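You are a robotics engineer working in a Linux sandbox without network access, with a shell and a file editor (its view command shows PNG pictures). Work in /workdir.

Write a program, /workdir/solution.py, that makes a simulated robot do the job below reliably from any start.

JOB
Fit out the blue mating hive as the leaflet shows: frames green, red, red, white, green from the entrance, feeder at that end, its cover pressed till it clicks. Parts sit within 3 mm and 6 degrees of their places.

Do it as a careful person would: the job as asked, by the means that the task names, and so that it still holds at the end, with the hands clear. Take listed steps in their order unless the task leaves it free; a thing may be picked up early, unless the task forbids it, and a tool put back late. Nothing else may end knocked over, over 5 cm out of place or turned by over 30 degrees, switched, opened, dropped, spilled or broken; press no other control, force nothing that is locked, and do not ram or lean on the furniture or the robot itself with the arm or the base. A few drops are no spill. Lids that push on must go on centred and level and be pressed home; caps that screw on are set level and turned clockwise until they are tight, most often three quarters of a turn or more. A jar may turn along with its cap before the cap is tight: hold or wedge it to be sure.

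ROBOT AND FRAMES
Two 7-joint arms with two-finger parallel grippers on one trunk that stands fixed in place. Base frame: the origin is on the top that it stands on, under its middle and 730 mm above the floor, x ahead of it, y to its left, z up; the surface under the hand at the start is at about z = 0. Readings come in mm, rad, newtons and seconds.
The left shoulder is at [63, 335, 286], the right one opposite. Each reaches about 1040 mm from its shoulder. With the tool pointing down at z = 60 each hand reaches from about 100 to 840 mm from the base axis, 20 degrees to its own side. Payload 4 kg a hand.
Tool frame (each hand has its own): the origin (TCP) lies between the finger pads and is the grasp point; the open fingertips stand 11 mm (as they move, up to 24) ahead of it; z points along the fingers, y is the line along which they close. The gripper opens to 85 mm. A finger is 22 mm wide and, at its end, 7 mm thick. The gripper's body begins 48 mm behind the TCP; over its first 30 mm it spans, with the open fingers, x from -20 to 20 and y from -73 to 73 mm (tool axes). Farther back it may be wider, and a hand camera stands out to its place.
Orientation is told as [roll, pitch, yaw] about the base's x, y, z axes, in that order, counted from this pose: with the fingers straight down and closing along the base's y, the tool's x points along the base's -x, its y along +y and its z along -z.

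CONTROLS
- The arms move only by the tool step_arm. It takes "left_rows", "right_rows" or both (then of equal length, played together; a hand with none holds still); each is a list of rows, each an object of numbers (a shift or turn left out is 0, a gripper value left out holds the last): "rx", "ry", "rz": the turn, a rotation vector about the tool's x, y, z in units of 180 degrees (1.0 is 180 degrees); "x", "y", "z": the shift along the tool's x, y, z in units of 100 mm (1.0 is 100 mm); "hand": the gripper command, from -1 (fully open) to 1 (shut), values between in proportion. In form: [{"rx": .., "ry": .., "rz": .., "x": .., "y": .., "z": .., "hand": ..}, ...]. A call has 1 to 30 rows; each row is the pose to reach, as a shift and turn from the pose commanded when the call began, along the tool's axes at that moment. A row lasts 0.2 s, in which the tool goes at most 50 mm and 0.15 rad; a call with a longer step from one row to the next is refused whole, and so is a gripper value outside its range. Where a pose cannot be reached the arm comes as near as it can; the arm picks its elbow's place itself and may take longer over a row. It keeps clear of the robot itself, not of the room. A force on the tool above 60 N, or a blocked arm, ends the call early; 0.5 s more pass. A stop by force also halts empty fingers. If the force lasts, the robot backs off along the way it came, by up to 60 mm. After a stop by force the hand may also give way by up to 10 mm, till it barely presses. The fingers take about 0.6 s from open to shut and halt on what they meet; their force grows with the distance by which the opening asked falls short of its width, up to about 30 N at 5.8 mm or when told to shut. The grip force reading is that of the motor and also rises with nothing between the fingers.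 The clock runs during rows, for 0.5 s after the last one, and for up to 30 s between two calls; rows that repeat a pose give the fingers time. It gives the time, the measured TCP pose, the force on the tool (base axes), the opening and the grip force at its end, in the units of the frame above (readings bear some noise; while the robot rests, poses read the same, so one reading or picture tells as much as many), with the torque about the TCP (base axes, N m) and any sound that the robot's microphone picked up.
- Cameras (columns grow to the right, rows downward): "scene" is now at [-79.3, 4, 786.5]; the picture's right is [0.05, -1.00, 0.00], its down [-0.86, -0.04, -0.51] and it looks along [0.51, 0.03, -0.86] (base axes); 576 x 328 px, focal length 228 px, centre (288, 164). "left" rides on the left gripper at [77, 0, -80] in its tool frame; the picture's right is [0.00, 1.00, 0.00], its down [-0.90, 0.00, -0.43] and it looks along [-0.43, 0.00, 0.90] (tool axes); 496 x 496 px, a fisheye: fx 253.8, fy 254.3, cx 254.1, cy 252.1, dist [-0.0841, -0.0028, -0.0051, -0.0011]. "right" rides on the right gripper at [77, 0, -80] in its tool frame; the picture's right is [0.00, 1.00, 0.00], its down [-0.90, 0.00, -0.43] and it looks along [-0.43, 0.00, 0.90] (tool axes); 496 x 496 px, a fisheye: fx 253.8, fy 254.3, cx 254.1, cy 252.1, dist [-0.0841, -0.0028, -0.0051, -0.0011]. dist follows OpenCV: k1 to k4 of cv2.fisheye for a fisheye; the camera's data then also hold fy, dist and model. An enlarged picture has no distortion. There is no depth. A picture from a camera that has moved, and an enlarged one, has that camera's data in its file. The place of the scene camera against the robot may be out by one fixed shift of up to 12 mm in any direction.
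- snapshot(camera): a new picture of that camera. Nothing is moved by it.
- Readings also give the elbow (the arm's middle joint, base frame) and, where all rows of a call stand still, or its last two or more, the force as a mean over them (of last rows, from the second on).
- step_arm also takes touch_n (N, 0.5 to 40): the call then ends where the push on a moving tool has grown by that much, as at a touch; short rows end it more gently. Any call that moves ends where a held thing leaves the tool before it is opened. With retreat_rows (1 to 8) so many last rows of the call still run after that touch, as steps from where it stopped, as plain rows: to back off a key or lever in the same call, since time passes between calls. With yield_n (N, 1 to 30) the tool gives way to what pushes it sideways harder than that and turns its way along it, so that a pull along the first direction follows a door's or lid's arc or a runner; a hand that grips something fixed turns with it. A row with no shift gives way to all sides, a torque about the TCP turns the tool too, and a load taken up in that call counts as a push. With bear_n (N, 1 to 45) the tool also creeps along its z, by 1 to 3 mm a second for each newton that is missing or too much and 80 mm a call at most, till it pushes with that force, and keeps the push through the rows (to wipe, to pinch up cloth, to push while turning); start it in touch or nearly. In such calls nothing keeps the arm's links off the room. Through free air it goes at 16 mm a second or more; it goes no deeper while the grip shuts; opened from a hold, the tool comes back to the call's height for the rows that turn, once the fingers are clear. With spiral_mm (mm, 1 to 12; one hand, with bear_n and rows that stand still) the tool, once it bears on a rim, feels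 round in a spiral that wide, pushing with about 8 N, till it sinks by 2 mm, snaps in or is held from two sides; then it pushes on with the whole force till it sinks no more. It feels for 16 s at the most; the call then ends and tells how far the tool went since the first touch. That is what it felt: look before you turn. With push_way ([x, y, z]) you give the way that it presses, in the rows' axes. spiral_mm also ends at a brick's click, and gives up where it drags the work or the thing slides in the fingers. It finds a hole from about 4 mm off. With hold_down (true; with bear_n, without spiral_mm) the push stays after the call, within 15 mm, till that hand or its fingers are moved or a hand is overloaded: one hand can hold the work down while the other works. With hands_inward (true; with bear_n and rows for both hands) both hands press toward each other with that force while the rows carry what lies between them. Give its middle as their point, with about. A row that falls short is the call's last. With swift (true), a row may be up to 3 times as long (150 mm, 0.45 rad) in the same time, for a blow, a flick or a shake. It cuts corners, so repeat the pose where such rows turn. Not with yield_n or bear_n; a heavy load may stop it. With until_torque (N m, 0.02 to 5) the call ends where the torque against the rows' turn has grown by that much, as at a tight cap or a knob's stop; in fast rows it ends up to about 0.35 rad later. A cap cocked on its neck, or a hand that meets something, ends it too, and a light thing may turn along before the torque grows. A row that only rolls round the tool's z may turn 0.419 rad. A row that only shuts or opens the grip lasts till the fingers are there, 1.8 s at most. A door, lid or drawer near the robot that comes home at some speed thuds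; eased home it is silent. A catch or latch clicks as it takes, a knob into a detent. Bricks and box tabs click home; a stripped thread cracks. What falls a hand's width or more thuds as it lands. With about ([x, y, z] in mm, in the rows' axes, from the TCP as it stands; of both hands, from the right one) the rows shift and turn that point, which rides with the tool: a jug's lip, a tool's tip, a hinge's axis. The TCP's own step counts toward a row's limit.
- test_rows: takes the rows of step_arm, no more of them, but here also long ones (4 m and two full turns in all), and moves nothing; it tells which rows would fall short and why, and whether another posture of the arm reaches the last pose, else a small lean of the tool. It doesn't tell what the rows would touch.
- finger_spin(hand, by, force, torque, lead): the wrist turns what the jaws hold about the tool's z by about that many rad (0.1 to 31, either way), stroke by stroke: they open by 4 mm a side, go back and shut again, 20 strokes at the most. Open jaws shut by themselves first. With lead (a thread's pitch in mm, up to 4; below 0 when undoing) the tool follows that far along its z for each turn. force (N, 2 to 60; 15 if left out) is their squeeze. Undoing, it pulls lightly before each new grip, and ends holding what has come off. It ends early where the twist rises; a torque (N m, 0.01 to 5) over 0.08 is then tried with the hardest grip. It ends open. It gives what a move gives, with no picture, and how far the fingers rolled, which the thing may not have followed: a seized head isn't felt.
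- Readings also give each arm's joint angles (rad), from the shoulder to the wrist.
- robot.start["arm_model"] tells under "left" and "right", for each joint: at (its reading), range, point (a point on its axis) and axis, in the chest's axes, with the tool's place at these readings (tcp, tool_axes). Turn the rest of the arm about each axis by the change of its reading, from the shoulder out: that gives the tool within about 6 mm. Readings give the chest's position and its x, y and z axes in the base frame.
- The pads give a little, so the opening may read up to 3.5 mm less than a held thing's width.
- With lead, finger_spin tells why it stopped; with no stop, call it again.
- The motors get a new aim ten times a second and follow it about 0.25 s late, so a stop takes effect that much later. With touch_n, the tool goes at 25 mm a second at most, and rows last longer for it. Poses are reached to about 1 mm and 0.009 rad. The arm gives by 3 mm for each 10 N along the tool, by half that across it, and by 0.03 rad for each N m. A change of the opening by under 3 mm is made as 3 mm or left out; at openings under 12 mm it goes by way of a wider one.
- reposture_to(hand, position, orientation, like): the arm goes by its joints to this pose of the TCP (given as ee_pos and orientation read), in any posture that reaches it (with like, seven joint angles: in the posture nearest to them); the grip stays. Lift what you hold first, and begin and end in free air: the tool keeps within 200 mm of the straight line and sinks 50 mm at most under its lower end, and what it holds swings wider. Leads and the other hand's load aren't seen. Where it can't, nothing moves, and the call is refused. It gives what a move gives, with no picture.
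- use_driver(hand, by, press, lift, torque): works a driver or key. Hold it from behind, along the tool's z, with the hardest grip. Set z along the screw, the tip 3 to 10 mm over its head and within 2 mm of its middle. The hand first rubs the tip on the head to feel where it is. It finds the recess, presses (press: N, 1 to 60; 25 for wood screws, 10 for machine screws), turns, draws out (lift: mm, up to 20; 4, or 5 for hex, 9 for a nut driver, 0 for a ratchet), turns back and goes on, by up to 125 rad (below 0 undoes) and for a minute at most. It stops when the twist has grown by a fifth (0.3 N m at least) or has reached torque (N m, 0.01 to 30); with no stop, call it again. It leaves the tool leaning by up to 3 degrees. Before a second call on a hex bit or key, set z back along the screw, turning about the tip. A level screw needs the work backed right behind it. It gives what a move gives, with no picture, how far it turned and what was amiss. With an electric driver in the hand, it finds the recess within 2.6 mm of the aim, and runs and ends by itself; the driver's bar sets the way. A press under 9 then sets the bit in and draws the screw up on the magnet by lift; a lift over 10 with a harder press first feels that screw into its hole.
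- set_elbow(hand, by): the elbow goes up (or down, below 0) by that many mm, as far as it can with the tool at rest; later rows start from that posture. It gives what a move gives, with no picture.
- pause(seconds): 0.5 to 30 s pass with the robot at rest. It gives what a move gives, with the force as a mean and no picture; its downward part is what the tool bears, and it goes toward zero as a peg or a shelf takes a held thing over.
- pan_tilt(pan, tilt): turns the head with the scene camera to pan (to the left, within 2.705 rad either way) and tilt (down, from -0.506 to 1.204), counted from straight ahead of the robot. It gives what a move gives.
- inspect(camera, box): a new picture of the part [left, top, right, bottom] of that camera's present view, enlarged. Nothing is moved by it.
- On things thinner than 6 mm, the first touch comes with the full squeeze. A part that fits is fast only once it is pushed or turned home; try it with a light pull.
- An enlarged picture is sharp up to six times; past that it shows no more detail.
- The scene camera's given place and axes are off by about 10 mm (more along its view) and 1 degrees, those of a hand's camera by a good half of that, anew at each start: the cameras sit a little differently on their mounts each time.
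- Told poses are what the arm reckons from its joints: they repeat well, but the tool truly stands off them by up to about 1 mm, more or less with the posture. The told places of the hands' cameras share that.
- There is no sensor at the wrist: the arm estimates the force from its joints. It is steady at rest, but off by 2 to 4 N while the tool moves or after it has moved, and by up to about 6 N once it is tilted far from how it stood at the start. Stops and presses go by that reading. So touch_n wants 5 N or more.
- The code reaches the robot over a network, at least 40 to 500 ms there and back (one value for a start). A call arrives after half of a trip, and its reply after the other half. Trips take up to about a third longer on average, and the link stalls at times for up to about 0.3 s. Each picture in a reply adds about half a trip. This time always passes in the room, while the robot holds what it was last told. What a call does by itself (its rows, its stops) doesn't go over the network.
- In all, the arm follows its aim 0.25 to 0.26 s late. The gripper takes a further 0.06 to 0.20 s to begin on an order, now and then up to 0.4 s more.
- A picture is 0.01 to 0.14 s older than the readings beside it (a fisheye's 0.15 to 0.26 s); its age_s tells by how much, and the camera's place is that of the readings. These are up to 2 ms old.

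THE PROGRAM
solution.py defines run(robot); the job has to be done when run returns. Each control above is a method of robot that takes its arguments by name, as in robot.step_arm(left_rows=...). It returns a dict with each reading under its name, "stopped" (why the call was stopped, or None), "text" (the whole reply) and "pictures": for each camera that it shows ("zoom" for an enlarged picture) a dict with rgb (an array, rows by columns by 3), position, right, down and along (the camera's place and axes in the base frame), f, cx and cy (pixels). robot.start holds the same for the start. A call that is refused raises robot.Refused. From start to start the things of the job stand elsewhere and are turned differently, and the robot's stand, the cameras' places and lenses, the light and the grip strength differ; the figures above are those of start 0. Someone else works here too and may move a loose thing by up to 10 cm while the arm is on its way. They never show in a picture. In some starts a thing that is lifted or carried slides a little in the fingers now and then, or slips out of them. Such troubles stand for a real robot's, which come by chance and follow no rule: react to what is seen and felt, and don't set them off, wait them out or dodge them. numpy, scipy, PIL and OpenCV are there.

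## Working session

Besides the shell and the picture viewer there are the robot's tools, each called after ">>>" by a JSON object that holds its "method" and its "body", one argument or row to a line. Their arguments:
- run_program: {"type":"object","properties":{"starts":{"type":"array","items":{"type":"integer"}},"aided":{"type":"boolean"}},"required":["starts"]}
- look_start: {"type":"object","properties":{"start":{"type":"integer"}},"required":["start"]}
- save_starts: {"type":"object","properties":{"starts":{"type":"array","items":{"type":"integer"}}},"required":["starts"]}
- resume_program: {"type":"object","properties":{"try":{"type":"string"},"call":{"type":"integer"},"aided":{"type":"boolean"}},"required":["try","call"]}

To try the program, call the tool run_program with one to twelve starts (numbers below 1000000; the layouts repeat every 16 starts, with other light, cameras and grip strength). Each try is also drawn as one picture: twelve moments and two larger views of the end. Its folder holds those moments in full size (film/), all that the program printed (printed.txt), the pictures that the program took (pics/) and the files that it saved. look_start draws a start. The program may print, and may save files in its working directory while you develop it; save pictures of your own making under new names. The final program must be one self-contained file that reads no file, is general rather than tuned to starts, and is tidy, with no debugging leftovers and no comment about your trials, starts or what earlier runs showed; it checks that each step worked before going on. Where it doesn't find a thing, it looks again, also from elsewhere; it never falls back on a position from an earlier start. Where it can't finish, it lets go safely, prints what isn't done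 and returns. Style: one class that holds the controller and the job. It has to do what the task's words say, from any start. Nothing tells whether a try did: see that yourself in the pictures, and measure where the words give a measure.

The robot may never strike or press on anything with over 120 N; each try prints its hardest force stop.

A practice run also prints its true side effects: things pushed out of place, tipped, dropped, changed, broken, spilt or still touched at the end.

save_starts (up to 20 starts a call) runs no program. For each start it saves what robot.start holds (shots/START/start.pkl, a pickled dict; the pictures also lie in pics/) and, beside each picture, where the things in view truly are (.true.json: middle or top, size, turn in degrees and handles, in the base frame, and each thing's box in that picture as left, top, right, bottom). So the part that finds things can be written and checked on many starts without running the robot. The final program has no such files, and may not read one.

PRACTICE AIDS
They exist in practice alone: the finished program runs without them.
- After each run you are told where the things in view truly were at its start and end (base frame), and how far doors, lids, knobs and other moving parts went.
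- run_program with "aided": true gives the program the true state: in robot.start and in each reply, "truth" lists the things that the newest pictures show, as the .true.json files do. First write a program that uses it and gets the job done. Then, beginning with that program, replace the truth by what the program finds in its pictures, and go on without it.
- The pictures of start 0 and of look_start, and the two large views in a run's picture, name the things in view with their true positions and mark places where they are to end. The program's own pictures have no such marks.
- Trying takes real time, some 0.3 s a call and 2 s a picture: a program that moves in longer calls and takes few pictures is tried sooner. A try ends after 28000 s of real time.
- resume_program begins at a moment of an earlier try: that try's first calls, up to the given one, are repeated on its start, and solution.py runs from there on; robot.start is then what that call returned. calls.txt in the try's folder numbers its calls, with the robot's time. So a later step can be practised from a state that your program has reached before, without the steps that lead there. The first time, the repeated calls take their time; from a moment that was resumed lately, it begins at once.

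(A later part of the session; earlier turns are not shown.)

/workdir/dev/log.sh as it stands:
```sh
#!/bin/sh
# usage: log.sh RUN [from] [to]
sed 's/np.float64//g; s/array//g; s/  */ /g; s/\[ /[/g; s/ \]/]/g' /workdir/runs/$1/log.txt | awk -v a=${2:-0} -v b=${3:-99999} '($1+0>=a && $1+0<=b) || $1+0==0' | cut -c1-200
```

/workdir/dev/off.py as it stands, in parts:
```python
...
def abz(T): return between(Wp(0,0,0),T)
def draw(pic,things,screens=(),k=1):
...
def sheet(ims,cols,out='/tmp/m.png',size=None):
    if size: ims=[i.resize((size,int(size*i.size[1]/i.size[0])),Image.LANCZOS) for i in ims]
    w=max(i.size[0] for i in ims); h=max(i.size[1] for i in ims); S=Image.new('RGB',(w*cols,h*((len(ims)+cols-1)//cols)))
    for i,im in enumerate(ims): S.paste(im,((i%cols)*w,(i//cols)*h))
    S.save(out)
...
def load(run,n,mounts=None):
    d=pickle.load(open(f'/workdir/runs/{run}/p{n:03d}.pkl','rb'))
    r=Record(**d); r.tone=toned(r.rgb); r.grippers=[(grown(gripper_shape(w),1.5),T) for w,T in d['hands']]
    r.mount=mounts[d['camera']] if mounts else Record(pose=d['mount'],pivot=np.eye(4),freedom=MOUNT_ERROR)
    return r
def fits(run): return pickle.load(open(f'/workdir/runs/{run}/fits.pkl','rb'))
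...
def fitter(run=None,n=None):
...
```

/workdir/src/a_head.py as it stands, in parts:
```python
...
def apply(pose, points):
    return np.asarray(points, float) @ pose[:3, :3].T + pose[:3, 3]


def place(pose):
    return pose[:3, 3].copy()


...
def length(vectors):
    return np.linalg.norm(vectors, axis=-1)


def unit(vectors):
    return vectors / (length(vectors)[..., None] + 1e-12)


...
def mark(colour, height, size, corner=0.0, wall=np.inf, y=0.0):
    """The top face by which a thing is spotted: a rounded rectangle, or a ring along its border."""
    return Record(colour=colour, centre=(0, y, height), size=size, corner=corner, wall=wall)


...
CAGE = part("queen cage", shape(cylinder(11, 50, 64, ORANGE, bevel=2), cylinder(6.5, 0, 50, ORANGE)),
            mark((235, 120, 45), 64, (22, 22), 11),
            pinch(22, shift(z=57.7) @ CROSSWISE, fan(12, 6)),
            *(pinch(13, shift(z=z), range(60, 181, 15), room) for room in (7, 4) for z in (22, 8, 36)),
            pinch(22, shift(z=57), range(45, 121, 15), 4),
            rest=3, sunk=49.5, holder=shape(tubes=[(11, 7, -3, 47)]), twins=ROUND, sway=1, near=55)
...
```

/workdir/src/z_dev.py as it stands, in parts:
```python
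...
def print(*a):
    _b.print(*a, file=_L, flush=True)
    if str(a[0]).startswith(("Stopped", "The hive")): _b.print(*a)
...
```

>>> {"method": "run_program", "body": {
  "starts": [25,26,28,29,30,31]
}}

```text
start 25: the program ran to its end; ended at 742 s after 241 calls; force stops 0; side effects: none; picture: runs/021_start25/film.png
truly, at the start (base frame, mm): entrance gate middle [819.0, -234.0, 57.0], turned 135.0 degrees; foundation frame middle [580.0, -254.0, 69.0], turned 135.0 degrees; brood frame middle [654.0, -180.0, 69.0], turned 135.0 degrees; brood frame middle [555.0, -279.0, 69.0], turned 135.0 degrees; honey store frame middle [629.0, -205.0, 69.0], turned 135.0 degrees; foundation frame middle [605.0, -230.0, 69.0], turned 135.0 degrees; crown board middle [304.0, 43.0, 25.0], turned 135.0 degrees; queen cage middle [750.0, -304.0, 47.0], turned 135.0 degrees; syrup feeder middle [672.0, -382.0, 35.0], turned 135.0 degrees; bee guard middle [460.0, 120.0, 25.0], turned 135.0 degrees; hive roof middle [170.0, 191.0, 64.0], turned 135.0 degrees; feeder cover middle [392.0, 188.0, 22.0], turned 135.0 degrees; hive leaflet middle [443.0, -518.0, 133.0], turned 137.0 degrees; mating hive middle [460.0, -77.0, 79.0], turned 135.0 degrees; hive board middle [456.0, -39.0, 60.0], turned 135.0 degrees
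truly, at the end (base frame, mm): foundation frame middle [580.0, -254.0, 69.0], turned 135.0 degrees; brood frame middle [654.0, -180.0, 69.0], turned 135.0 degrees; brood frame middle [555.0, -279.0, 69.0], turned 135.0 degrees; honey store frame middle [629.0, -205.0, 69.0], turned 135.0 degrees; foundation frame middle [605.0, -230.0, 69.0], turned 135.0 degrees; crown board middle [449.0, -88.0, 150.0], turned 135.0 degrees; queen cage middle [707.0, -287.0, 21.0], turned 129.0 degrees; syrup feeder middle [672.0, -382.0, 35.0], turned 135.0 degrees; bee guard middle [460.0, 120.0, 25.0], turned 135.0 degrees; hive roof middle [170.0, 191.0, 64.0], turned 135.0 degrees; feeder cover middle [392.0, 188.0, 22.0], turned 135.0 degrees; hive leaflet middle [443.0, -518.0, 133.0], turned 137.0 degrees
Stopped, as harness done. Not fitted: red frame, red frame, white frame, green frame, crown board, queen cage, feeder, bee guard, feeder cover, roof.

start 26: the program ran to its end; ended at 654 s after 252 calls; force stops 0; side effects: none; picture: runs/021_start26/film.png
truly, at the start (base frame, mm): entrance gate middle [819.0, -234.0, 57.0], turned 135.0 degrees; foundation frame middle [580.0, -254.0, 69.0], turned 135.0 degrees; brood frame middle [654.0, -180.0, 69.0], turned 135.0 degrees; brood frame middle [555.0, -279.0, 69.0], turned 135.0 degrees; honey store frame middle [629.0, -205.0, 69.0], turned 135.0 degrees; foundation frame middle [605.0, -230.0, 69.0], turned 135.0 degrees; crown board middle [304.0, 43.0, 25.0], turned 135.0 degrees; queen cage middle [750.0, -304.0, 47.0], turned 135.0 degrees; syrup feeder middle [672.0, -382.0, 35.0], turned 135.0 degrees; bee guard middle [460.0, 120.0, 25.0], turned 135.0 degrees; hive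 roof middle [170.0, 191.0, 64.0], turned 135.0 degrees; feeder cover middle [392.0, 188.0, 22.0], turned 135.0 degrees; hive leaflet middle [404.0, -512.0, 133.0], turned 138.0 degrees; mating hive middle [460.0, -77.0, 79.0], turned 135.0 degrees; hive board middle [456.0, -39.0, 60.0], turned 135.0 degrees
truly, at the end (base frame, mm): entrance gate middle [530.0, -6.0, 67.0], turned 135.0 degrees; foundation frame middle [580.0, -254.0, 69.0], turned 135.0 degrees; brood frame middle [654.0, -180.0, 69.0], turned 135.0 degrees; brood frame middle [555.0, -279.0, 69.0], turned 135.0 degrees; honey store frame middle [629.0, -205.0, 69.0], turned 135.0 degrees; foundation frame middle [605.0, -230.0, 69.0], turned 135.0 degrees; crown board middle [449.0, -88.0, 150.0], turned 135.0 degrees; queen cage middle [412.0, -125.0, 126.0], turned 132.0 degrees; syrup feeder middle [672.0, -382.0, 35.0], turned 135.0 degrees; bee guard middle [460.0, 120.0, 25.0], turned 135.0 degrees; hive roof middle [170.0, 191.0, 64.0], turned 135.0 degrees; feeder cover middle [392.0, 188.0, 22.0], turned 135.0 degrees; hive leaflet middle [404.0, -512.0, 133.0], turned 138.0 degrees
Stopped, as harness done. Not fitted: red frame, white frame, green frame, crown board, queen cage, feeder, bee guard, feeder cover, roof.

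start 28: the program ran to its end; ended at 620 s after 223 calls; force stops 0; side effects: none; picture: runs/021_start28/film.png
truly, at the start (base frame, mm): entrance gate middle [819.0, -234.0, 57.0], turned 135.0 degrees; foundation frame middle [580.0, -254.0, 69.0], turned 135.0 degrees; brood frame middle [654.0, -180.0, 69.0], turned 135.0 degrees; brood frame middle [555.0, -279.0, 69.0], turned 135.0 degrees; honey store frame middle [629.0, -205.0, 69.0], turned 135.0 degrees; foundation frame middle [605.0, -230.0, 69.0], turned 135.0 degrees; crown board middle [304.0, 43.0, 25.0], turned 135.0 degrees; queen cage middle [750.0, -304.0, 47.0], turned 135.0 degrees; syrup feeder middle [672.0, -382.0, 35.0], turned 135.0 degrees; bee guard middle [460.0, 120.0, 25.0], turned 135.0 degrees; hive roof middle [170.0, 191.0, 64.0], turned 135.0 degrees; feeder cover middle [392.0, 188.0, 22.0], turned 135.0 degrees; hive leaflet middle [417.0, -474.0, 133.0], turned 128.0 degrees; mating hive middle [460.0, -77.0, 79.0], turned 135.0 degrees; hive board middle [456.0, -39.0, 60.0], turned 135.0 degrees
truly, at the end (base frame, mm): entrance gate middle [531.0, -6.0, 67.0], turned 135.0 degrees; foundation frame middle [580.0, -254.0, 69.0], turned 135.0 degrees; brood frame middle [654.0, -180.0, 69.0], turned 135.0 degrees; brood frame middle [555.0, -279.0, 69.0], turned 135.0 degrees; honey store frame middle [630.0, -205.0, 69.0], turned 135.0 degrees; foundation frame middle [604.0, -230.0, 69.0], turned 135.0 degrees; crown board middle [450.0, -88.0, 150.0], turned 135.0 degrees; queen cage middle [413.0, -125.0, 126.0], turned 169.0 degrees; syrup feeder middle [672.0, -382.0, 35.0], turned 135.0 degrees; bee guard middle [460.0, 120.0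, 25.0], turned 135.0 degrees; hive roof middle [170.0, 191.0, 64.0], turned 135.0 degrees; feeder cover middle [392.0, 188.0, 22.0], turned 135.0 degrees; hive leaflet middle [417.0, -474.0, 133.0], turned 128.0 degrees
Stopped, as harness done. Not fitted: red frame, white frame, green frame, crown board, queen cage, feeder, bee guard, feeder cover, roof.

start 29: the program ran to its end; ended at 861 s after 253 calls; force stops 0; side effects: none; picture: runs/021_start29/film.png
truly, at the start (base frame, mm): entrance gate middle [819.0, -234.0, 57.0], turned 135.0 degrees; foundation frame middle [580.0, -255.0, 69.0], turned 135.0 degrees; brood frame middle [654.0, -180.0, 69.0], turned 135.0 degrees; brood frame middle [555.0, -279.0, 69.0], turned 135.0 degrees; honey store frame middle [629.0, -205.0, 69.0], turned 135.0 degrees; foundation frame middle [605.0, -230.0, 69.0], turned 135.0 degrees; crown board middle [304.0, 42.0, 25.0], turned 135.0 degrees; queen cage middle [750.0, -304.0, 47.0], turned 135.0 degrees; syrup feeder middle [672.0, -382.0, 35.0], turned 135.0 degrees; bee guard middle [460.0, 120.0, 25.0], turned 135.0 degrees; hive roof middle [170.0, 191.0, 64.0], turned 135.0 degrees; feeder cover middle [392.0, 187.0, 22.0], turned 135.0 degrees; mating hive middle [460.0, -78.0, 79.0], turned 135.0 degrees; hive leaflet middle [507.0, -498.0, 133.0], turned 135.0 degrees; hive board middle [456.0, -39.0, 60.0], turned 135.0 degrees
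truly, at the end (base frame, mm): foundation frame middle [580.0, -255.0, 69.0], turned 135.0 degrees; brood frame middle [654.0, -180.0, 69.0], turned 135.0 degrees; brood frame middle [555.0, -279.0, 69.0], turned 135.0 degrees; honey store frame middle [629.0, -205.0, 69.0], turned 135.0 degrees; foundation frame middle [605.0, -230.0, 69.0], turned 135.0 degrees; crown board middle [449.0, -88.0, 150.0], turned 135.0 degrees; queen cage middle [706.0, -294.0, 21.0], turned -139.0 degrees; syrup feeder middle [672.0, -382.0, 35.0], turned 135.0 degrees; bee guard middle [460.0, 120.0, 25.0], turned 135.0 degrees; hive roof middle [170.0, 191.0, 64.0], turned 135.0 degrees; feeder cover middle [392.0, 187.0, 22.0], turned 135.0 degrees; hive leaflet middle [507.0, -498.0, 133.0], turned 135.0 degrees
Stopped, as harness done. Not fitted: red frame, red frame, white frame, green frame, crown board, queen cage, feeder, bee guard, feeder cover, roof.

start 30: the program ran to its end; ended at 508 s after 176 calls; force stops 0; side effects: none; picture: runs/021_start30/film.png
truly, at the start (base frame, mm): entrance gate middle [819.0, -234.0, 57.0], turned 135.0 degrees; foundation frame middle [580.0, -254.0, 69.0], turned 135.0 degrees; brood frame middle [654.0, -180.0, 69.0], turned 135.0 degrees; brood frame middle [555.0, -279.0, 69.0], turned 135.0 degrees; honey store frame middle [629.0, -205.0, 69.0], turned 135.0 degrees; foundation frame middle [605.0, -230.0, 69.0], turned 135.0 degrees; crown board middle [304.0, 43.0, 25.0], turned 135.0 degrees; queen cage middle [750.0, -304.0, 47.0], turned 135.0 degrees; syrup feeder middle [672.0, -382.0, 35.0], turned 135.0 degrees; bee guard middle [460.0, 120.0, 25.0], turned 135.0 degrees; hive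 roof middle [170.0, 191.0, 64.0], turned 135.0 degrees; feeder cover middle [392.0, 188.0, 22.0], turned 135.0 degrees; mating hive middle [460.0, -77.0, 79.0], turned 135.0 degrees; hive leaflet middle [373.0, -513.0, 133.0], turned 146.0 degrees; hive board middle [456.0, -39.0, 60.0], turned 135.0 degrees
truly, at the end (base frame, mm): foundation frame middle [580.0, -254.0, 69.0], turned 135.0 degrees; brood frame middle [654.0, -180.0, 69.0], turned 135.0 degrees; brood frame middle [555.0, -279.0, 69.0], turned 135.0 degrees; honey store frame middle [629.0, -205.0, 69.0], turned 135.0 degrees; foundation frame middle [605.0, -230.0, 69.0], turned 135.0 degrees; crown board middle [449.0, -88.0, 150.0], turned 135.0 degrees; queen cage middle [701.0, -332.0, 21.0], turned -112.0 degrees; syrup feeder middle [672.0, -383.0, 35.0], turned 136.0 degrees; bee guard middle [460.0, 120.0, 25.0], turned 135.0 degrees; hive roof middle [170.0, 191.0, 64.0], turned 135.0 degrees; feeder cover middle [392.0, 188.0, 22.0], turned 135.0 degrees; hive leaflet middle [373.0, -513.0, 133.0], turned 146.0 degrees
Stopped, as harness done. Not fitted: red frame, red frame, white frame, green frame, crown board, queen cage, feeder, bee guard, feeder cover, roof.

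start 31: the program ran to its end; ended at 580 s after 211 calls; force stops 0; side effects: none; picture: runs/021_start31/film.png
truly, at the start (base frame, mm): entrance gate middle [819.0, -234.0, 57.0], turned 135.0 degrees; foundation frame middle [580.0, -254.0, 69.0], turned 135.0 degrees; brood frame middle [654.0, -180.0, 69.0], turned 135.0 degrees; brood frame middle [555.0, -279.0, 69.0], turned 135.0 degrees; honey store frame middle [629.0, -205.0, 69.0], turned 135.0 degrees; foundation frame middle [605.0, -230.0, 69.0], turned 135.0 degrees; crown board middle [304.0, 43.0, 25.0], turned 135.0 degrees; queen cage middle [750.0, -304.0, 47.0], turned 135.0 degrees; syrup feeder middle [672.0, -382.0, 35.0], turned 135.0 degrees; bee guard middle [460.0, 120.0, 25.0], turned 135.0 degrees; hive roof middle [170.0, 191.0, 64.0], turned 135.0 degrees; feeder cover middle [392.0, 188.0, 22.0], turned 135.0 degrees; mating hive middle [460.0, -77.0, 79.0], turned 135.0 degrees; hive board middle [456.0, -39.0, 60.0], turned 135.0 degrees; hive leaflet middle [364.0, -482.0, 133.0], turned 127.0 degrees
truly, at the end (base frame, mm): entrance gate middle [531.0, -6.0, 67.0], turned 135.0 degrees; foundation frame middle [580.0, -254.0, 69.0], turned 135.0 degrees; brood frame middle [654.0, -180.0, 69.0], turned 135.0 degrees; brood frame middle [555.0, -279.0, 69.0], turned 135.0 degrees; honey store frame middle [629.0, -205.0, 69.0], turned 135.0 degrees; foundation frame middle [605.0, -230.0, 69.0], turned 135.0 degrees; crown board middle [449.0, -88.0, 150.0], turned 135.0 degrees; queen cage middle [412.0, -125.0, 126.0], turned 145.0 degrees; syrup feeder middle [672.0, -382.0, 35.0], turned 135.0 degrees; bee guard middle [460.0, 120.0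, 25.0], turned 135.0 degrees; hive roof middle [170.0, 191.0, 64.0], turned 135.0 degrees; feeder cover middle [392.0, 188.0, 22.0], turned 135.0 degrees; hive leaflet middle [364.0, -482.0, 133.0], turned 127.0 degrees
Stopped, as harness done. Not fitted: red frame, white frame, green frame, crown board, queen cage, feeder, bee guard, feeder cover, roof.
```

```bash
cd /workdir && python3 dev/anom.py 021 | grep -v "refused\|TRAVEL" | cut -c1-170
```

```text
== 021_start25
entran 195.7 DROP at [379.49 102.32 62.78]
entran 199.7 MOVE SHORT right [-27.23 -349.03 -24.82 -0.08 -0.02 0.3] [0.075, 1.131, 0.009, 0.466, -0.197, 1.335, 0.744] [0.9, -1.4, -0.3]
entran 199.7 insert #52 False [349.04 142.58 50.66 0.02 -0. 0.31]
entran 232.4 views right [379.4 116.87 70.] [59, 61] MISSING
entran 264.5 views right [399.69 188.38 12.98] [63, 65] MISSING
entran 264.5 FOUND entrance gate #65 [59, 61, 63, 65] fallen sup 0.89 ev 268 [382.04 106.4 44.91 -101.21 8.06 -10.01] cpu 17 after 2 looks
entran 264.5 plan right RELAY pinch [1, 0] tool yaw -145 slant 18.8 up [382.04 106.4 116.91] over [30.29 68.26 170.27 -0.05 -0.01 -0.05] cpu 6
entran 335.8 HAND OVER #89 True
entran 357.6 #101 step_arm {} stopped in row 2 (left hand): the held thing left the tool []
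entran 357.6 insert #101 False [-0.06 100.9 55.14 0.22 0.06 0.11]
entran 441.1 FOUND entrance gate #118 [108, 110, 112, 114, 116, 118] fallen sup 0.83 ev 653 [94. 172.94 11.17 79.65 -30.17 -26.11] cpu 21 after 2 looks
entran 441.1 plan right RELAY pinch [2, 0] tool yaw -172 slant 7.4 up [94. 172.94 83.17] over [29.93 67.94 169.64 -0.05 -0.01 0.06] cpu 5
entran 504.3 HAND OVER #142 True
queen  656.1 DROP at [321.39 -2.53 162.5]
queen  660.5 insert #224 False [291.79 37.43 149.51 0.13 0.17 -0.]
queen  729.8 FOUND queen cage #240 [230, 232, 234, 236, 238, 240] fallen sup 0.76 ev 245 [345.43 -28.59 16.82 -76.42 -57.83 -83.53] cpu 18 after 2 looks
queen  729.8 NOTE FAILED the queen cage lies where no hand can take it
queen  Stopped, as harness done. Not fitted: red frame, red frame, white frame, green frame, crown board, queen cage, feeder, bee guard, feeder cover, roof.
queen  cpu 141.649620355 calls 241
== 021_start26
entran 188.4 DROP at [326.06 96.94 79.89]
entran 191.8 insert #53 False [294.91 138.81 66.79 -0.02 0.01 0.15]
entran 263.4 FOUND entrance gate #70 [60, 62, 64, 66, 68, 70] fallen sup 0.84 ev 614 [299.87 106.5 10.38 83.35 40.41 40.03] cpu 20 after 2 looks
entran 263.4 plan right RELAYRELAY pinch [8, 1, 0] tool yaw -84 slant 15.1 up [299.87 106.5 82.38] over [30.83 68.28 170.54 -0.01 -0.03 -0.4] cpu 4
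entran 331.6 HAND OVER #94 True
entran 367.9 HAND OVER #112 True
queen  507.6 DROP at [359.13 8.53 143.54]
queen  508.5 #197 step_arm {} ['heard: thud']
queen  511.3 MOVE SHORT right [-105.17 -328.51 -18.79 -0.04 -0.03 -0.2] [0.07, 0.955, 0.017, 0.614, -0.01, 1.573, 0.714] [-0.6, -0.5, 2.1]
queen  511.3 insert #199 False [329.17 51.22 131.51 0.03 0.04 0.]
queen  583.2 FOUND queen cage #215 [205, 207, 209, 211, 213, 215] fallen sup 0.91 ev 338 [359.35 9.48 12.54 0.23 -0.25 -55.76] cpu 16 after 2 looks
queen  Stopped, as harness done. Not fitted: red frame, white frame, green frame, crown board, queen cage, feeder, bee guard, feeder cover, roof.
queen  cpu 108.74183149000001 calls 250
== 021_start28
       59.4 align right 0.74 [29.71 -39.98 11.51 0.02 0. -179.49] [3.82 -5.12 -14.31 -0.07 0.04 -0.49] cpu 5
entran 188.1 DROP at [353.84 100.15 75.88]
entran 191.7 MOVE SHORT right [-31.5 -323.46 -10.39 0.1 -0.15 -0.] [0.124, 1.103, 0.033, 0.471, -0.173, 1.391, 0.689] [-0.3, 1.6, 0.9]
entran 191.7 insert #52 False [323.73 140.49 64.37 0.15 -0.1 -0.03]
entran 223.4 views right [353.61 114.51 70.] [59, 61] MISSING
entran 264.6 FOUND entrance gate #67 [59, 61, 63, 65, 67] fallen sup 0.92 ev 619 [328.96 131.69 13.33 -57.12 -50.11 71.53] cpu 17 after 2 looks
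entran 264.6 plan right RELAY pinch [1, 0] tool yaw -52 slant 10.2 up [328.96 131.69 85.33] over [29.44 67.59 169.59 -0.06 -0.03 0.13] cpu 4
entran 332.3 HAND OVER #91 True
queen  469.4 DROP at [287.51 -12.72 161.57]
queen  470.4 #171 step_arm {} ['heard: thud']
queen  473.3 insert #173 False [258.22 26.83 149.45 0.13 0.05 0.]
queen  546.9 FOUND queen cage #189 [179, 181, 183, 185, 187, 189] fallen sup 0.86 ev 261 [286.67 -11.35 68.61 -0.61 0.36 110.68] cpu 17 after 2 looks
queen  Stopped, as harness done. Not fitted: red frame, white frame, green frame, crown board, queen cage, feeder, bee guard, feeder cover, roof.
queen  cpu 108.392768842 calls 223
== 021_start29
entran 168.1 FOUND entrance gate #41 [39, 41] sup 0.94 ev 174 [396.64 106.58 11.17 -0.02 -0.02 0.03] cpu 3 after 3 looks
entran 192.7 DROP at [371.32 104.19 67.3]
entran 196.5 MOVE SHORT right [-29.23 -341.6 -20.7 -0.16 0.03 0.16] [0.086, 1.114, 0.021, 0.492, -0.206, 1.326, 0.738] [1.4, -0.4, -1.0]
entran 196.5 insert #54 False [341.35 143.53 55.05 -0.03 0.11 0.2]
entran 228.2 views right [371.46 118.73 70.] [61, 63] MISSING
entran 259.4 views right [373.55 213.49 18.3] [65, 67] MISSING
entran 259.4 FOUND entrance gate #67 [61, 63, 65, 67] fallen sup 0.94 ev 370 [384.61 125.23 15.84 -79.25 -5.17 5.76] cpu 18 after 2 looks
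entran 259.4 plan right RELAY pinch [1, 0] tool yaw -128 slant 25.6 up [384.61 125.23 87.84] over [30.78 69.24 170.24 -0. -0.02 -0.21] cpu 6
entran 327.5 HAND OVER #91 True
queen  463.2 DROP at [319.19 -2.66 161.73]
queen  464.2 #171 step_arm {} ['heard: thud']
queen  467.0 insert #173 False [289.39 37.52 149.91 0.05 0.06 0.]
queen  528.4 FOUND queen cage #189 [179, 181, 183, 185, 187, 189] fallen sup 0.85 ev 198 [389.45 -2.11 13.29 1.77 -85.7 1.91] cpu 17 after 2 looks
queen  528.4 plan right RELAYRELAY pinch [7, 1, 0] tool yaw -43 slant 19.3 up [389.45 -2.11 85.29] over [30.11 -91.46 186.23 -0.04 -0.05 0.] cpu 6
queen  556.7 take #194 False 0.66 [389.45 -2.11 13.29 1.77 -85.7 1.91] 29.6 0.1
queen  629.3 FOUND queen cage #208 [198, 200, 202, 204, 206, 208] fallen sup 0.84 ev 251 [389.24 -1.97 14.93 1.29 -83.24 1.45] cpu 16 after 2 looks
queen  629.3 plan right RELAY pinch [3, 0] tool yaw -43 slant 6.8 up [389.24 -1.97 86.93] over [30.11 -91.46 186.23 -0.04 -0.05 0.] cpu 4
queen  654.7 take #213 False 0.60 [389.24 -1.97 14.93 1.29 -83.24 1.45] 27.6 0.2
queen  728.3 FOUND queen cage #227 [217, 219, 221, 223, 225, 227] fallen sup 0.83 ev 246 [389.39 -1.88 14.6 1.3 -83.75 1.45] cpu 18 after 2 looks
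queen  728.3 plan right RELAY pinch [3, 0] tool yaw -43 slant 6.2 up [389.39 -1.88 86.6] over [30.11 -91.46 186.23 -0.04 -0.05 0.] cpu 5
queen  754.7 take #232 False 0.62 [389.39 -1.88 14.6 1.3 -83.75 1.45] 27.6 0.0
queen  820.5 FOUND queen cage #246 [236, 238, 240, 242, 244, 246] fallen sup 0.80 ev 253 [389.28 -1.58 14.45 1.32 -83.52 1.48] cpu 17 after 2 looks
queen  820.5 plan right RELAY pinch [3, 0] tool yaw -43 slant 6.5 up [389.28 -1.58 86.45] over [30.11 -91.46 186.23 -0.04 -0.05 0.] cpu 5
queen  852.0 take #251 False 0.56 [389.28 -1.58 14.45 1.32 -83.52 1.48] 26.8 0.1
queen  852.0 NOTE FAILED the queen cage would not go into its place
queen  Stopped, as harness done. Not fitted: red frame, red frame, white frame, green frame, crown board, queen cage, feeder, bee guard, feeder cover, roof.
queen  cpu 177.42028048199998 calls 253
== 021_start30
entran 155.5 FOUND entrance gate #40 [39, 40] sup 0.96 ev 182 [396.84 106.22 9.57 -0.03 -0.02 0.15] cpu 4 after 3 looks
entran 178.4 #49 step_arm {} stopped in row 4 (right hand): the held thing left the tool []
entran 178.4 MOVE SHORT right [3.25 -41.85 -25.4 -0.03 0.13 0.13] [0.059, 1.203, 0.002, 0.332, -0.19, 1.4, 0.749] [-0.8, 0.1, -1.0]
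entran 178.4 MOVE SHORT right [-4.29 -63.29 -5.92 -0.02 0.02 0.06] [0.059, 1.203, 0.002, 0.332, -0.19, 1.4, 0.749] [-0.8, 0.1, -1.0]
entran 178.4 DROP at [394.12 104.68 55.02]
entran 182.1 insert #52 False [363.81 144.97 41.43 -0. 0.01 0.38]
entran 186.3 MOVE SHORT right [6.48 0.7 -15.06 0.29 -0.33 -0.] [0.059, 1.258, 0.089, 0.03, -0.274, 1.635, 0.703] [-2.3, 0.7, -1.8]
entran 211.4 views right [394. 119.43 70.] [59, 61] MISSING
entran 258.3 views right [394.11 120.24 100.35] [63, 65] MISSING
entran 258.3 FOUND entrance gate #65 [59, 61, 63, 65] fallen sup 0.97 ev 376 [394.24 104.27 12.27 -1.03 -0.08 0.01] cpu 18 after 2 looks
entran 300.0 watch #81 True sup 0.81 0.84 hive [29.44 -39.91 13.12 -0.07] rel [2.27 113.39 64.8 3.56 -0.7 0.16] slide [-0.47 0.29 0.47 -0.8 3.52 -0.64]
queen  425.0 DROP at [379.23 16.57 93.77]
queen  428.9 MOVE SHORT right [-108.42 -349.41 -68.78 -0.06 -0.05 -0.19] [0.054, 1.042, 0.021, 0.588, -0.017, 1.511, 0.744] [-0.3, 2.0, -0.6]
queen  428.9 insert #158 False [349.12 56.49 80.95 0.05 0.06 0.]
queen  495.3 FOUND queen cage #175 [165, 167, 169, 171, 173, 175] fallen sup 0.83 ev 232 [409.15 -19.44 17.93 19.35 -81.84 21.7] cpu 16 after 2 looks
queen  495.3 NOTE FAILED the queen cage lies where no hand can take it
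queen  Stopped, as harness done. Not fitted: red frame, red frame, white frame, green frame, crown board, queen cage, feeder, bee guard, feeder cover, roof.
queen  cpu 105.116769468 calls 176
== 021_start31
entran 195.7 DROP at [290.82 94.26 78.96]
entran 200.0 insert #53 False [260.66 133.99 66.73 -0.1 0.08 -0.01]
entran 278.3 FOUND entrance gate #70 [60, 62, 64, 66, 68, 70] fallen sup 0.85 ev 577 [290.28 112.02 11.67 38.23 4.07 12.5] cpu 22 after 2 looks
entran 315.1 watch #86 True sup 0.76 0.84 hive [30.59 -39.77 11.85 0.05] rel [-0.75 111.05 73.83 2.75 0.48 -0.01] slide [-1.18 -0.23 1.99 0.36 2.55 -0.1]
queen  440.6 DROP at [392.71 19.84 64.09]
queen  444.8 MOVE SHORT right [-112.88 -362.42 -96.35 -0.06 0.03 0.03] [0.035, 1.101, -0.005, 0.557, 0.002, 1.485, 0.744] [1.4, -1.1, 0.7]
queen  444.8 insert #159 False [362.57 59.2 52.38 -0.03 0.06 -0.]
queen  507.5 FOUND queen cage #176 [166, 168, 170, 172, 174, 176] fallen sup 0.88 ev 254 [395.58 20.93 15.31 -0.24 -0.04 -130.24] cpu 17 after 2 looks
queen  Stopped, as harness done. Not fitted: red frame, white frame, green frame, crown board, queen cage, feeder, bee guard, feeder cover, roof.
queen  cpu 108.752328048 calls 211
```

```bash
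cd /workdir && dev/log.sh 021_start29 525 660; ls dev; cat dev/p2.py; cat dev/off.py
```

```text
 528.4 views right [326.04 -4. 21.9] [185, 187, 189] 
 528.4 FOUND queen cage #189 [179, 181, 183, 185, 187, 189] fallen sup 0.85 ev 198 [389.45 -2.11 13.29 1.77 -85.7 1.91] cpu 17
 528.4 plan right RELAYRELAY pinch [7, 1, 0] tool yaw -43 slant 19.3 up [389.45 -2.11 85.29] over [30.11 -91.46 186.23 -0.04 -0.05 0.] cpu 6
 556.7 take #194 False 0.66 [389.45 -2.11 13.29 1.77 -85.7 1.91] 29.6 0.1
 583.9 views right [325.68 -4.74 70.] [198, 200, 202] 
 583.9 sighting queen cage right [198, 200, 202] at [325.68 -4.74] [((0.89), 135), ((0.87), 130), ((0.83), 119)] [389.63 -1.86 15.18 69.13 -60.18 -75.91]
 629.3 views right [326.11 -3.72 22.81] [204, 206, 208] 
 629.3 FOUND queen cage #208 [198, 200, 202, 204, 206, 208] fallen sup 0.84 ev 251 [389.24 -1.97 14.93 1.29 -83.24 1.45] cpu 16
 629.3 plan right RELAY pinch [3, 0] tool yaw -43 slant 6.8 up [389.24 -1.97 86.93] over [30.11 -91.46 186.23 -0.04 -0.05 0.] cpu 4
 654.7 take #213 False 0.60 [389.24 -1.97 14.93 1.29 -83.24 1.45] 27.6 0.2
Stopped, as harness done. Not fitted: red frame, red frame, white frame, green frame, crown board, queen cage, feeder, bee guard, feeder cover, roof.
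cpu 177.42028048199998 calls 253
anom.py
base.py
c1.py
c2.py
c3.py
c4.py
c5.py
c6.py
c7.py
c8.py
e1.py
geo.py
k1.py
k2.py
k3.py
l1.py
log.sh
m1.py
m2.py
m3.py
m4.py
m5.py
m6.py
m7.py
mc.py
meas.py
mont.py
off.py
p1.py
p2.py
t.py
t2.py
t3.py
t4.py
tri.py
x_cal.py
x_drop.py
x_probe.py
exec(open('/workdir/dev/off.py').read())
def replan(run,n):
    s=fitter(run,n); t=s.thing; k=t.part
    if k.twins==ROUND and abs(t.pose[2,2])<.98: t.pose=t.pose@turn(z=bearing(t.pose[2]))
    kind,tk,seat=[x for x in STEPS if x[0] is k][0]
    goal=world(next(x for x in s.assembly() if x.part is tk))@seat
    print(run,n,k.name,abz(t.pose@shift(*skin(k.shape).mean(0)))[:3],'up',t.pose[2,:3],'foot %.1f'%foot_height(t),[[len(list(s.grasps(h,t,g))) for g in k.pinches] for h in HANDS])
    try: r=s.plan(t,goal); print('   ',*tell(r,t)[:8],r.relay and len(r.relay.meetings))
    except RuntimeError as e: print('   ',e)
for run in sys.argv[1:]:
  for d in sorted(glob.glob(f'/workdir/runs/{run}*')):
    r=d.split('/')[-1]
    for l in open(d+'/log.txt'):
        if 'FOUND' in l and 'fallen' in l: replan(r,int(l.split('#')[1].split()[0]))
import pickle,glob,sys,time
exec(open('/workdir/src/a_head.py').read()+open('/workdir/src/b_sight.py').read()+open('/workdir/src/c_robot.py').read())
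from PIL import Image, ImageDraw
np.set_printoptions(precision=2,suppress=True,linewidth=170)
def toned(rgb): return cv2.GaussianBlur(np.sqrt(rgb.astype(np.float32)+10),(0,0),0.6)
def Wp(a,b,z,yaw=0): return shift(456,-39,0)@turn(z=-45)@shift(a,b,z)@turn(z=yaw)
def abz(T): return between(Wp(0,0,0),T)
def draw(pic,things,screens=(),k=1):
    im=Image.fromarray(pic.rgb).resize((int(pic.rgb.shape[1]*k),int(pic.rgb.shape[0]*k)),Image.BICUBIC); D=ImageDraw.Draw(im); cam=pic.pose@pic.mount.pose
    solids=pic.grippers+solids_of(things)+list(screens)
    for t in things:
        P,u,n,d,c,pl=visible_edges(pic,cam,t,solids)
        if not len(P): continue
        o=edge_offsets(pic,u,n,c,0,3)
        for a,b in zip(u*k,o):
            D.ellipse([a[0]-1.3,a[1]-1.3,a[0]+.7,a[1]+.7],fill=(0,255,0) if abs(b)<1.3 else (0,255,255) if abs(b)<3.1 else (255,0,255))
    return im
def sheet(ims,cols,out='/tmp/m.png',size=None):
    if size: ims=[i.resize((size,int(size*i.size[1]/i.size[0])),Image.LANCZOS) for i in ims]
    w=max(i.size[0] for i in ims); h=max(i.size[1] for i in ims); S=Image.new('RGB',(w*cols,h*((len(ims)+cols-1)//cols)))
    for i,im in enumerate(ims): S.paste(im,((i%cols)*w,(i//cols)*h))
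    S.save(out)
KINDS={k.name:k for k in (HIVE,GATE,GREEN_FRAME,RED_FRAME,WHITE_FRAME,CROWN,CAGE,FEEDER,GUARD,COVER,ROOF)}
def form(name): return KINDS[name[7:]].holder if name.startswith('holder ') else KINDS[name].shape
def load(run,n,mounts=None):
    d=pickle.load(open(f'/workdir/runs/{run}/p{n:03d}.pkl','rb'))
    r=Record(**d); r.tone=toned(r.rgb); r.grippers=[(grown(gripper_shape(w),1.5),T) for w,T in d['hands']]
    r.mount=mounts[d['camera']] if mounts else Record(pose=d['mount'],pivot=np.eye(4),freedom=MOUNT_ERROR)
    return r
def fits(run): return pickle.load(open(f'/workdir/runs/{run}/fits.pkl','rb'))
def mk(d,hive=None):
    t=body(KINDS[d['name']],d['pose'].copy(),d['freedom'],sunk=d['sunk']); t.pivot=d['pivot']; t.child=d['child']; t.support=d['support']
    if t.child: t.parent=hive
    return t
def revive(rec,which='before'):
    groups=[[mk(d) for d in g] for g in rec[which]]
    screens=[(form(n),T) if isinstance(n,str) else None for n,T in rec['screens']] if rec['screens'] and not isinstance(rec['screens'][0],dict) else [(form(d['name']),d['world']) for d in rec['screens']]
    al=[t for g in groups for t in g]
    hive=next((t for t in al if t.part is HIVE),None)
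    for t in al:
        if t.child: t.parent=hive
    return groups,screens,hive
def show(run,rec,k=1,which='after'):
    g,s,h=revive(rec,which)
    return [draw(load(run,n),[t for x in g for t in x],s,k) for n in rec['pics']]
def fitter(run=None,n=None):
    s=HiveFitter(Record(start=pickle.load(open('/workdir/shots/0/start.pkl','rb'))))
    if run:
        w=pickle.load(open(f'/workdir/runs/{run}/w{n:03d}.pkl','rb'))
        s.hive=mk(w['hive']); s.fitted=[mk(d,s.hive) for d in w['fitted']]; s.stock=[mk(d) for d in w['stock']]
        s.holders=[(form(a),T) for a,T in w['holders']]
        for k,p in w['mounts'].items(): s.mounts[k].pose=p
        s.thing=mk(w['thing']); s.pics=[load(run,i) for i in w['pics']]
    return s
NOMINAL=[Wp(395.25,104.4,12),Wp(240,-65,19),Wp(240,-100,19),Wp(240,40,19),Wp(240,5,19),Wp(240,-30,19),Wp(-164.75,-50.1,12),Wp(395.25,19.8,15),Wp(395,-90.3,16),Wp(-109.7,115,12),Wp(-204.6,115.1,12),Wp(-365,-40.2,12)]
def scene(step,s=None):
    s=s or fitter(); s.hive=body(HIVE,Wp(30.1,-40.15,12,0),STANDING); s.fitted=[]
    for k,t,seat in STEPS[:step]:
        tk=next(x for x in s.assembly() if x.part is t)
        s.fitted.append(body(k,inverse(s.hive.pose)@world(tk)@seat,SEATED,s.hive))
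    s.stock=[body(k,T,UPRIGHT,sunk=k.sunk) for (k,_,_),T in list(zip(STEPS,NOMINAL))[step+1:]]
    s.holders=[(k.holder,T) for (k,_,_),T in zip(STEPS,NOMINAL)]
    k,t,seat=STEPS[step]
    return s,k,world(next(x for x in s.assembly() if x.part is t))@seat
def tell(r,t):
    T=t.pose@r.hold
    chain=[r]
    while chain[-1].relay: chain.append(chain[-1].relay)
    return (r.hand,"RELAY"*(len(chain)-1),'pinch',[[g is c.grip for g in t.part.pinches].index(True) for c in chain],'yaw',round(bearing(-T[:,0])),'slant',round(slant(T),1),'up',abz(r.up)[:3],'over',abz(chain[-1].over))
def ws(run): return sorted(int(p[-7:-4]) for p in glob.glob(f'/workdir/runs/{run}/w[0-9]*.pkl'))
```

```bash
cd /workdir && python3 - <<'E'
import pickle, numpy as np, cv2
from PIL import Image
rows=[]
for r,ids in (('021_start25',(236,238,240)),('021_start29',(185,187,193)),('021_start30',(171,173,175))):
    row=[]
    for i in ids:
        try: p=pickle.load(open(f'runs/{r}/p{i:03d}.pkl','rb'))
        except FileNotFoundError:
            import glob; print(sorted(glob.glob(f'runs/{r}/p*.pkl'))[-25:]); continue
        row.append(cv2.resize(p['rgb'],(440,440)))
    while len(row)<3: row.append(np.zeros((440,440,3),np.uint8))
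    rows.append(np.hstack(row))
Image.fromarray(np.vstack(rows)).save('/tmp/v.png')
E
```

```text
['runs/021_start29/p185.pkl', 'runs/021_start29/p187.pkl', 'runs/021_start29/p189.pkl', 'runs/021_start29/p194.pkl', 'runs/021_start29/p198.pkl', 'runs/021_start29/p200.pkl', 'runs/021_start29/p202.pkl', 'runs/021_start29/p204.pkl', 'runs/021_start29/p206.pkl', 'runs/021_start29/p208.pkl', 'runs/021_start29/p213.pkl', 'runs/021_start29/p217.pkl', 'runs/021_start29/p219.pkl', 'runs/021_start29/p221.pkl', 'runs/021_start29/p223.pkl', 'runs/021_start29/p225.pkl', 'runs/021_start29/p227.pkl', 'runs/021_start29/p232.pkl', 'runs/021_start29/p236.pkl', 'runs/021_start29/p238.pkl', 'runs/021_start29/p240.pkl', 'runs/021_start29/p242.pkl', 'runs/021_start29/p244.pkl', 'runs/021_start29/p246.pkl', 'runs/021_start29/p251.pkl']
```

```bash
cd /workdir && python3 - <<'E'
exec(open('/workdir/dev/off.py').read())
ims=[]
for r,w,ids in (('021_start25',240,(236,238,240)),('021_start29',189,(185,187,194)),('021_start30',175,(171,173,175))):
    s=fitter(r,w)
    for i in ids: ims.append(draw(load(r,i),[s.thing]))
sheet(ims,3,'/tmp/v.png',440)
E
python3 dev/p2.py 021_start25 021_start30 021_start29 | grep -A1 cage
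```

```text
021_start25 240 queen cage [354.33   2.92  19.73] up [1.   0.   0.09] foot 10.3 [[0, 0, 0, 0, 0, 0, 0, 0], [0, 0, 0, 0, 0, 0, 0, 0]]
    the queen cage lies where no hand can take it
021_start30 65 entrance gate [394.18 109.62  60.43] up [ 0.   -0.02  1.  ] foot 12.2 [[0, 0, 0, 0, 0, 0, 0, 0, 0, 0, 0, 0, 0, 0, 0, 0, 0, 0, 0, 0, 0, 0, 0], [4, 0, 0, 0, 0, 0, 0, 0, 0, 0, 0, 0, 0, 0, 0, 0, 0, 0, 0, 0, 0, 0, 0]]
--
021_start30 175 queen cage [379.95 -34.07  21.68] up [0.99 0.   0.11] foot 11.5 [[0, 0, 0, 0, 0, 0, 0, 0], [0, 0, 0, 0, 0, 0, 0, 0]]
    the queen cage lies where no hand can take it
021_start29 67 entrance gate [378.59 173.1   20.33] up [ 0.   -0.98  0.18] foot 2.0 [[0, 0, 0, 0, 0, 0, 0, 0, 0, 0, 0, 0, 0, 0, 0, 0, 0, 0, 0, 0, 0, 0, 0], [0, 1, 0, 0, 0, 3, 0, 4, 0, 1, 0, 0, 0, 3, 0, 4, 0, 0, 0, 0, 0, 0, 0]]
--
021_start29 189 queen cage [356.69  -3.46  15.74] up [1.   0.   0.07] foot 6.1 [[0, 0, 0, 0, 0, 0, 0, 0], [0, 0, 0, 0, 0, 0, 0, 2]]
    right RELAYRELAY pinch [7, 1, 0] yaw -43 slant 19.3 3
021_start29 208 queen cage [356.61  -2.98  18.8 ] up [0.99 0.   0.12] foot 8.5 [[0, 0, 0, 0, 0, 0, 0, 0], [0, 0, 0, 2, 0, 0, 2, 0]]
    right RELAY pinch [3, 0] yaw -43 slant 6.8 12
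021_start29 227 queen cage [356.73  -2.9   18.17] up [0.99 0.   0.11] foot 8.1 [[0, 0, 0, 0, 0, 0, 0, 0], [0, 0, 0, 2, 0, 0, 2, 0]]
    right RELAY pinch [3, 0] yaw -43 slant 6.2 12
021_start29 246 queen cage [356.63  -2.61  18.15] up [0.99 0.   0.11] foot 8.0 [[0, 0, 0, 0, 0, 0, 0, 0], [0, 0, 0, 2, 0, 0, 2, 0]]
    right RELAY pinch [3, 0] yaw -43 slant 6.5 12
```

View /tmp/v.png

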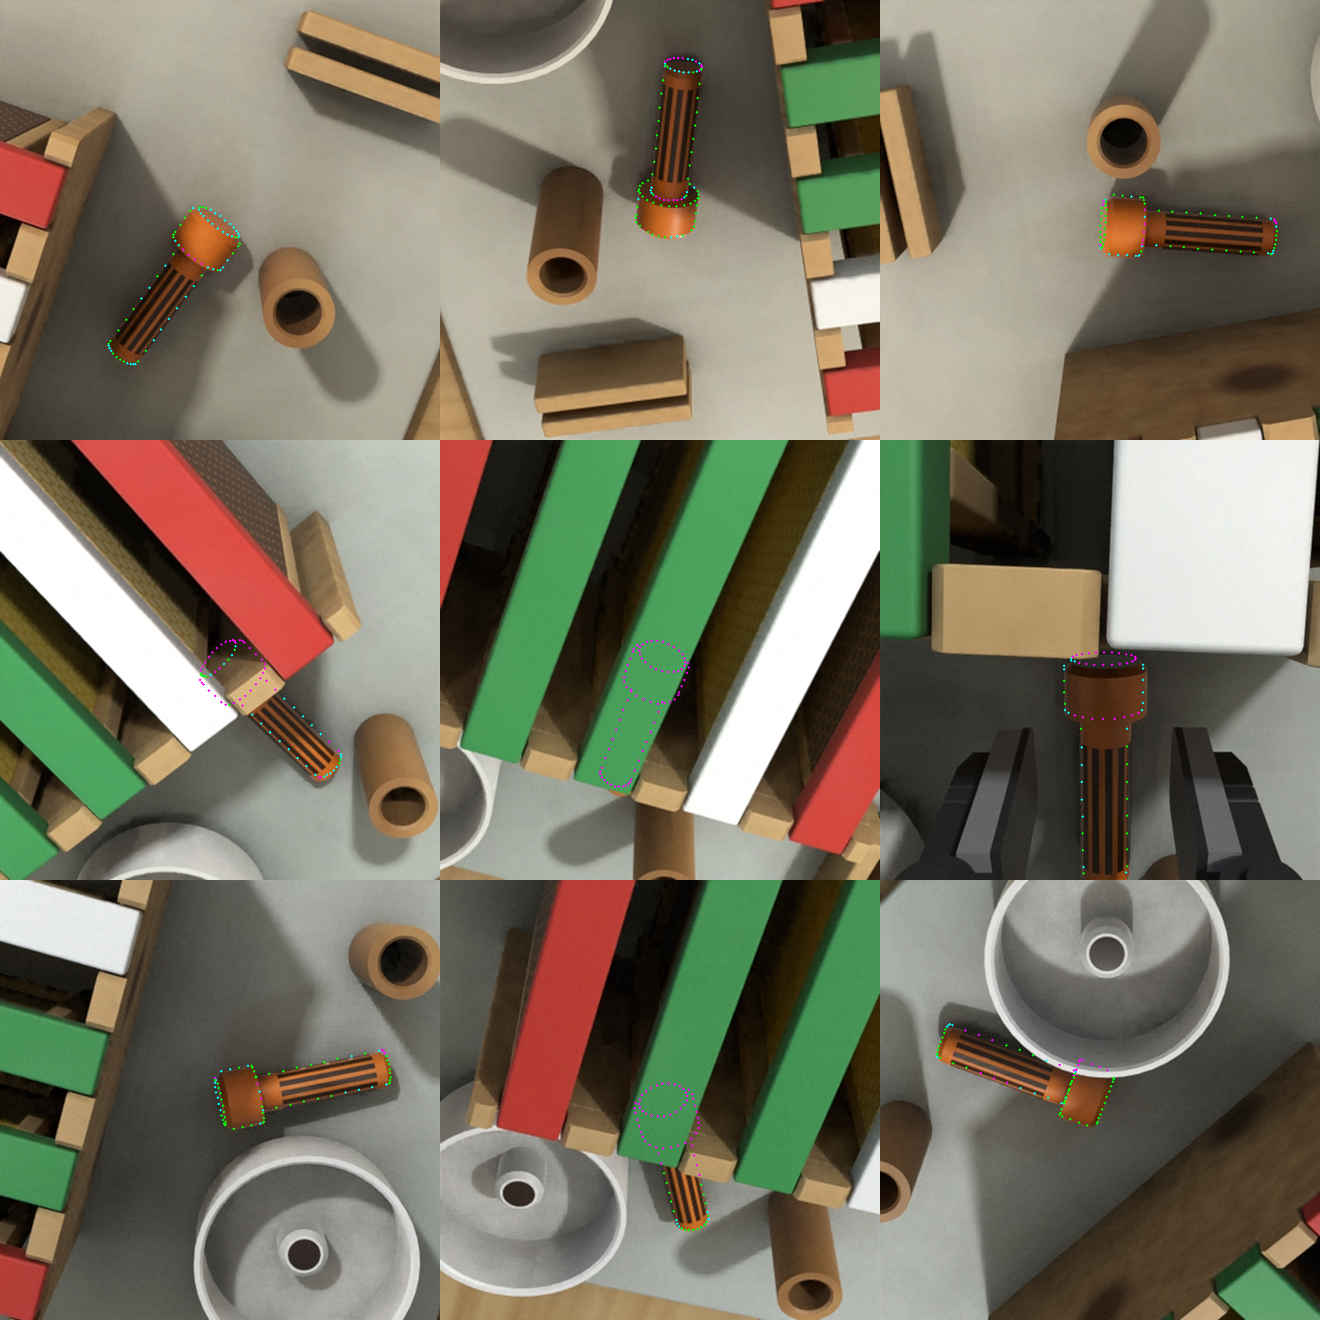

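```bash
cd /workdir && cat /tmp/ed.py; python3 - <<'E'
exec(open('/workdir/dev/off.py').read())
for rec in fits('021_start29'):
    if rec['pics'] in ([194],[213],[232],[251]):
        b,a=rec['before'][0][0],rec['after'][0][0]
        m=lambda d: apply(d['pose'],CAGE.mark.centre)
        p=load('021_start29',rec['pics'][0]); eye=place(p.pose@p.mount.pose)
        print(rec['pics'],a['support'],m(a)-m(b),length(np.cross(m(a)-m(b),unit(m(b)-eye))),abz(a['pose'])[:3])
E
cat dev/mc.py
```

```text
A,B,C,D='/workdir/src/a_head.py','/workdir/src/b_sight.py','/workdir/src/c_robot.py','/workdir/src/z_dev.py'
def sub(path, old, new):
    s=open(path).read()
    assert s.count(old)==1, (s.count(old), old)
    open(path,'w').write(s.replace(old,new))
def method(name, new, path=C):
    import re
    s=open(path).read()
    m=re.search(r'^    def %s\(.*?(?=^    def |^    @|^    # |^\ndef )'%name, s, re.S|re.M)
    assert m, name
    open(path,'w').write(s[:m.start()]+(new.strip('\n')+'\n\n' if new else '')+s[m.end():])
def function(name, new, path):
    import re
    s=open(path).read()
    m=re.search(r'^def %s\(.*?(?=^\S|\Z)'%name, s, re.S|re.M)
    assert m, name
    open(path,'w').write(s[:m.start()]+(new.strip('\n')+'\n\n\n' if new else '')+s[m.end():])
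[194] 0.6610169491525424 [ 2.66 -1.86  5.18] 3.827597152769023 [392.86  -2.68  23.11]
[213] 0.5952380952380952 [ 11.52 -11.13 -22.88] 10.95713585942437 [405.29  -1.32  -7.61]
[232] 0.6153846153846154 [ 11.29 -11.04 -23.02] 10.50430712381152 [405.36  -1.39  -6.29]
[251] 0.5609756097560976 [ 10.98 -11.24 -24.67] 10.136639297206864 [405.31  -1.52  -6.34]
exec(open('/workdir/dev/off.py').read())
step=int(sys.argv[1]); N=int(sys.argv[2]); rng=np.random.default_rng(1)
s,k,goal=scene(step)
RT=resting_turns(k); print(k.name,[np.round(r.as_matrix()[2],2).tolist() for r in RT])
pts=skin(k.shape,3); obst=s.scenery()+[(HIVE_BULK,s.hive.pose)]
res=[]
while len(res)<N:
    i=rng.integers(len(RT))
    if len(sys.argv)>3: i=int(rng.choice([int(c) for c in sys.argv[3]]))
    T=np.eye(4); T[:3,:3]=(Rotation.from_rotvec(Z*rng.uniform(0,6.283))*RT[i]).as_matrix()
    c=place(NOMINAL[step])+(place(goal)-place(NOMINAL[step]))*rng.uniform(0,.3)+rng.normal(size=3)*35
    P=apply(T,pts); T=shift(*(c-P.mean(0))[:2],12-P[:,2].min())@T
    ab=abz(shift(*apply(T,pts).mean(0)))
    if inside(obst,apply(T,pts),.5).any() or abs(ab[1])>150 or abs(ab[0])>450: continue
    if k.twins==ROUND and abs(T[2,2])<.98: T=T@turn(z=bearing(T[2]))
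    t=body(k,T,TUMBLED); t0=time.time()
    try: r=s.plan(t,goal); out=tell(r,t)[:8]+(r.relay and len(r.relay.meetings),)
    except RuntimeError: out=None
    res.append(out is not None); print(i,ab[:2].round(),'axis',round(bearing(inverse(Wp(0,0,0))[:3,:3]@T[:3,2])),out,'%.0fs'%(time.time()-t0),flush=True)
print(np.mean(res))
```

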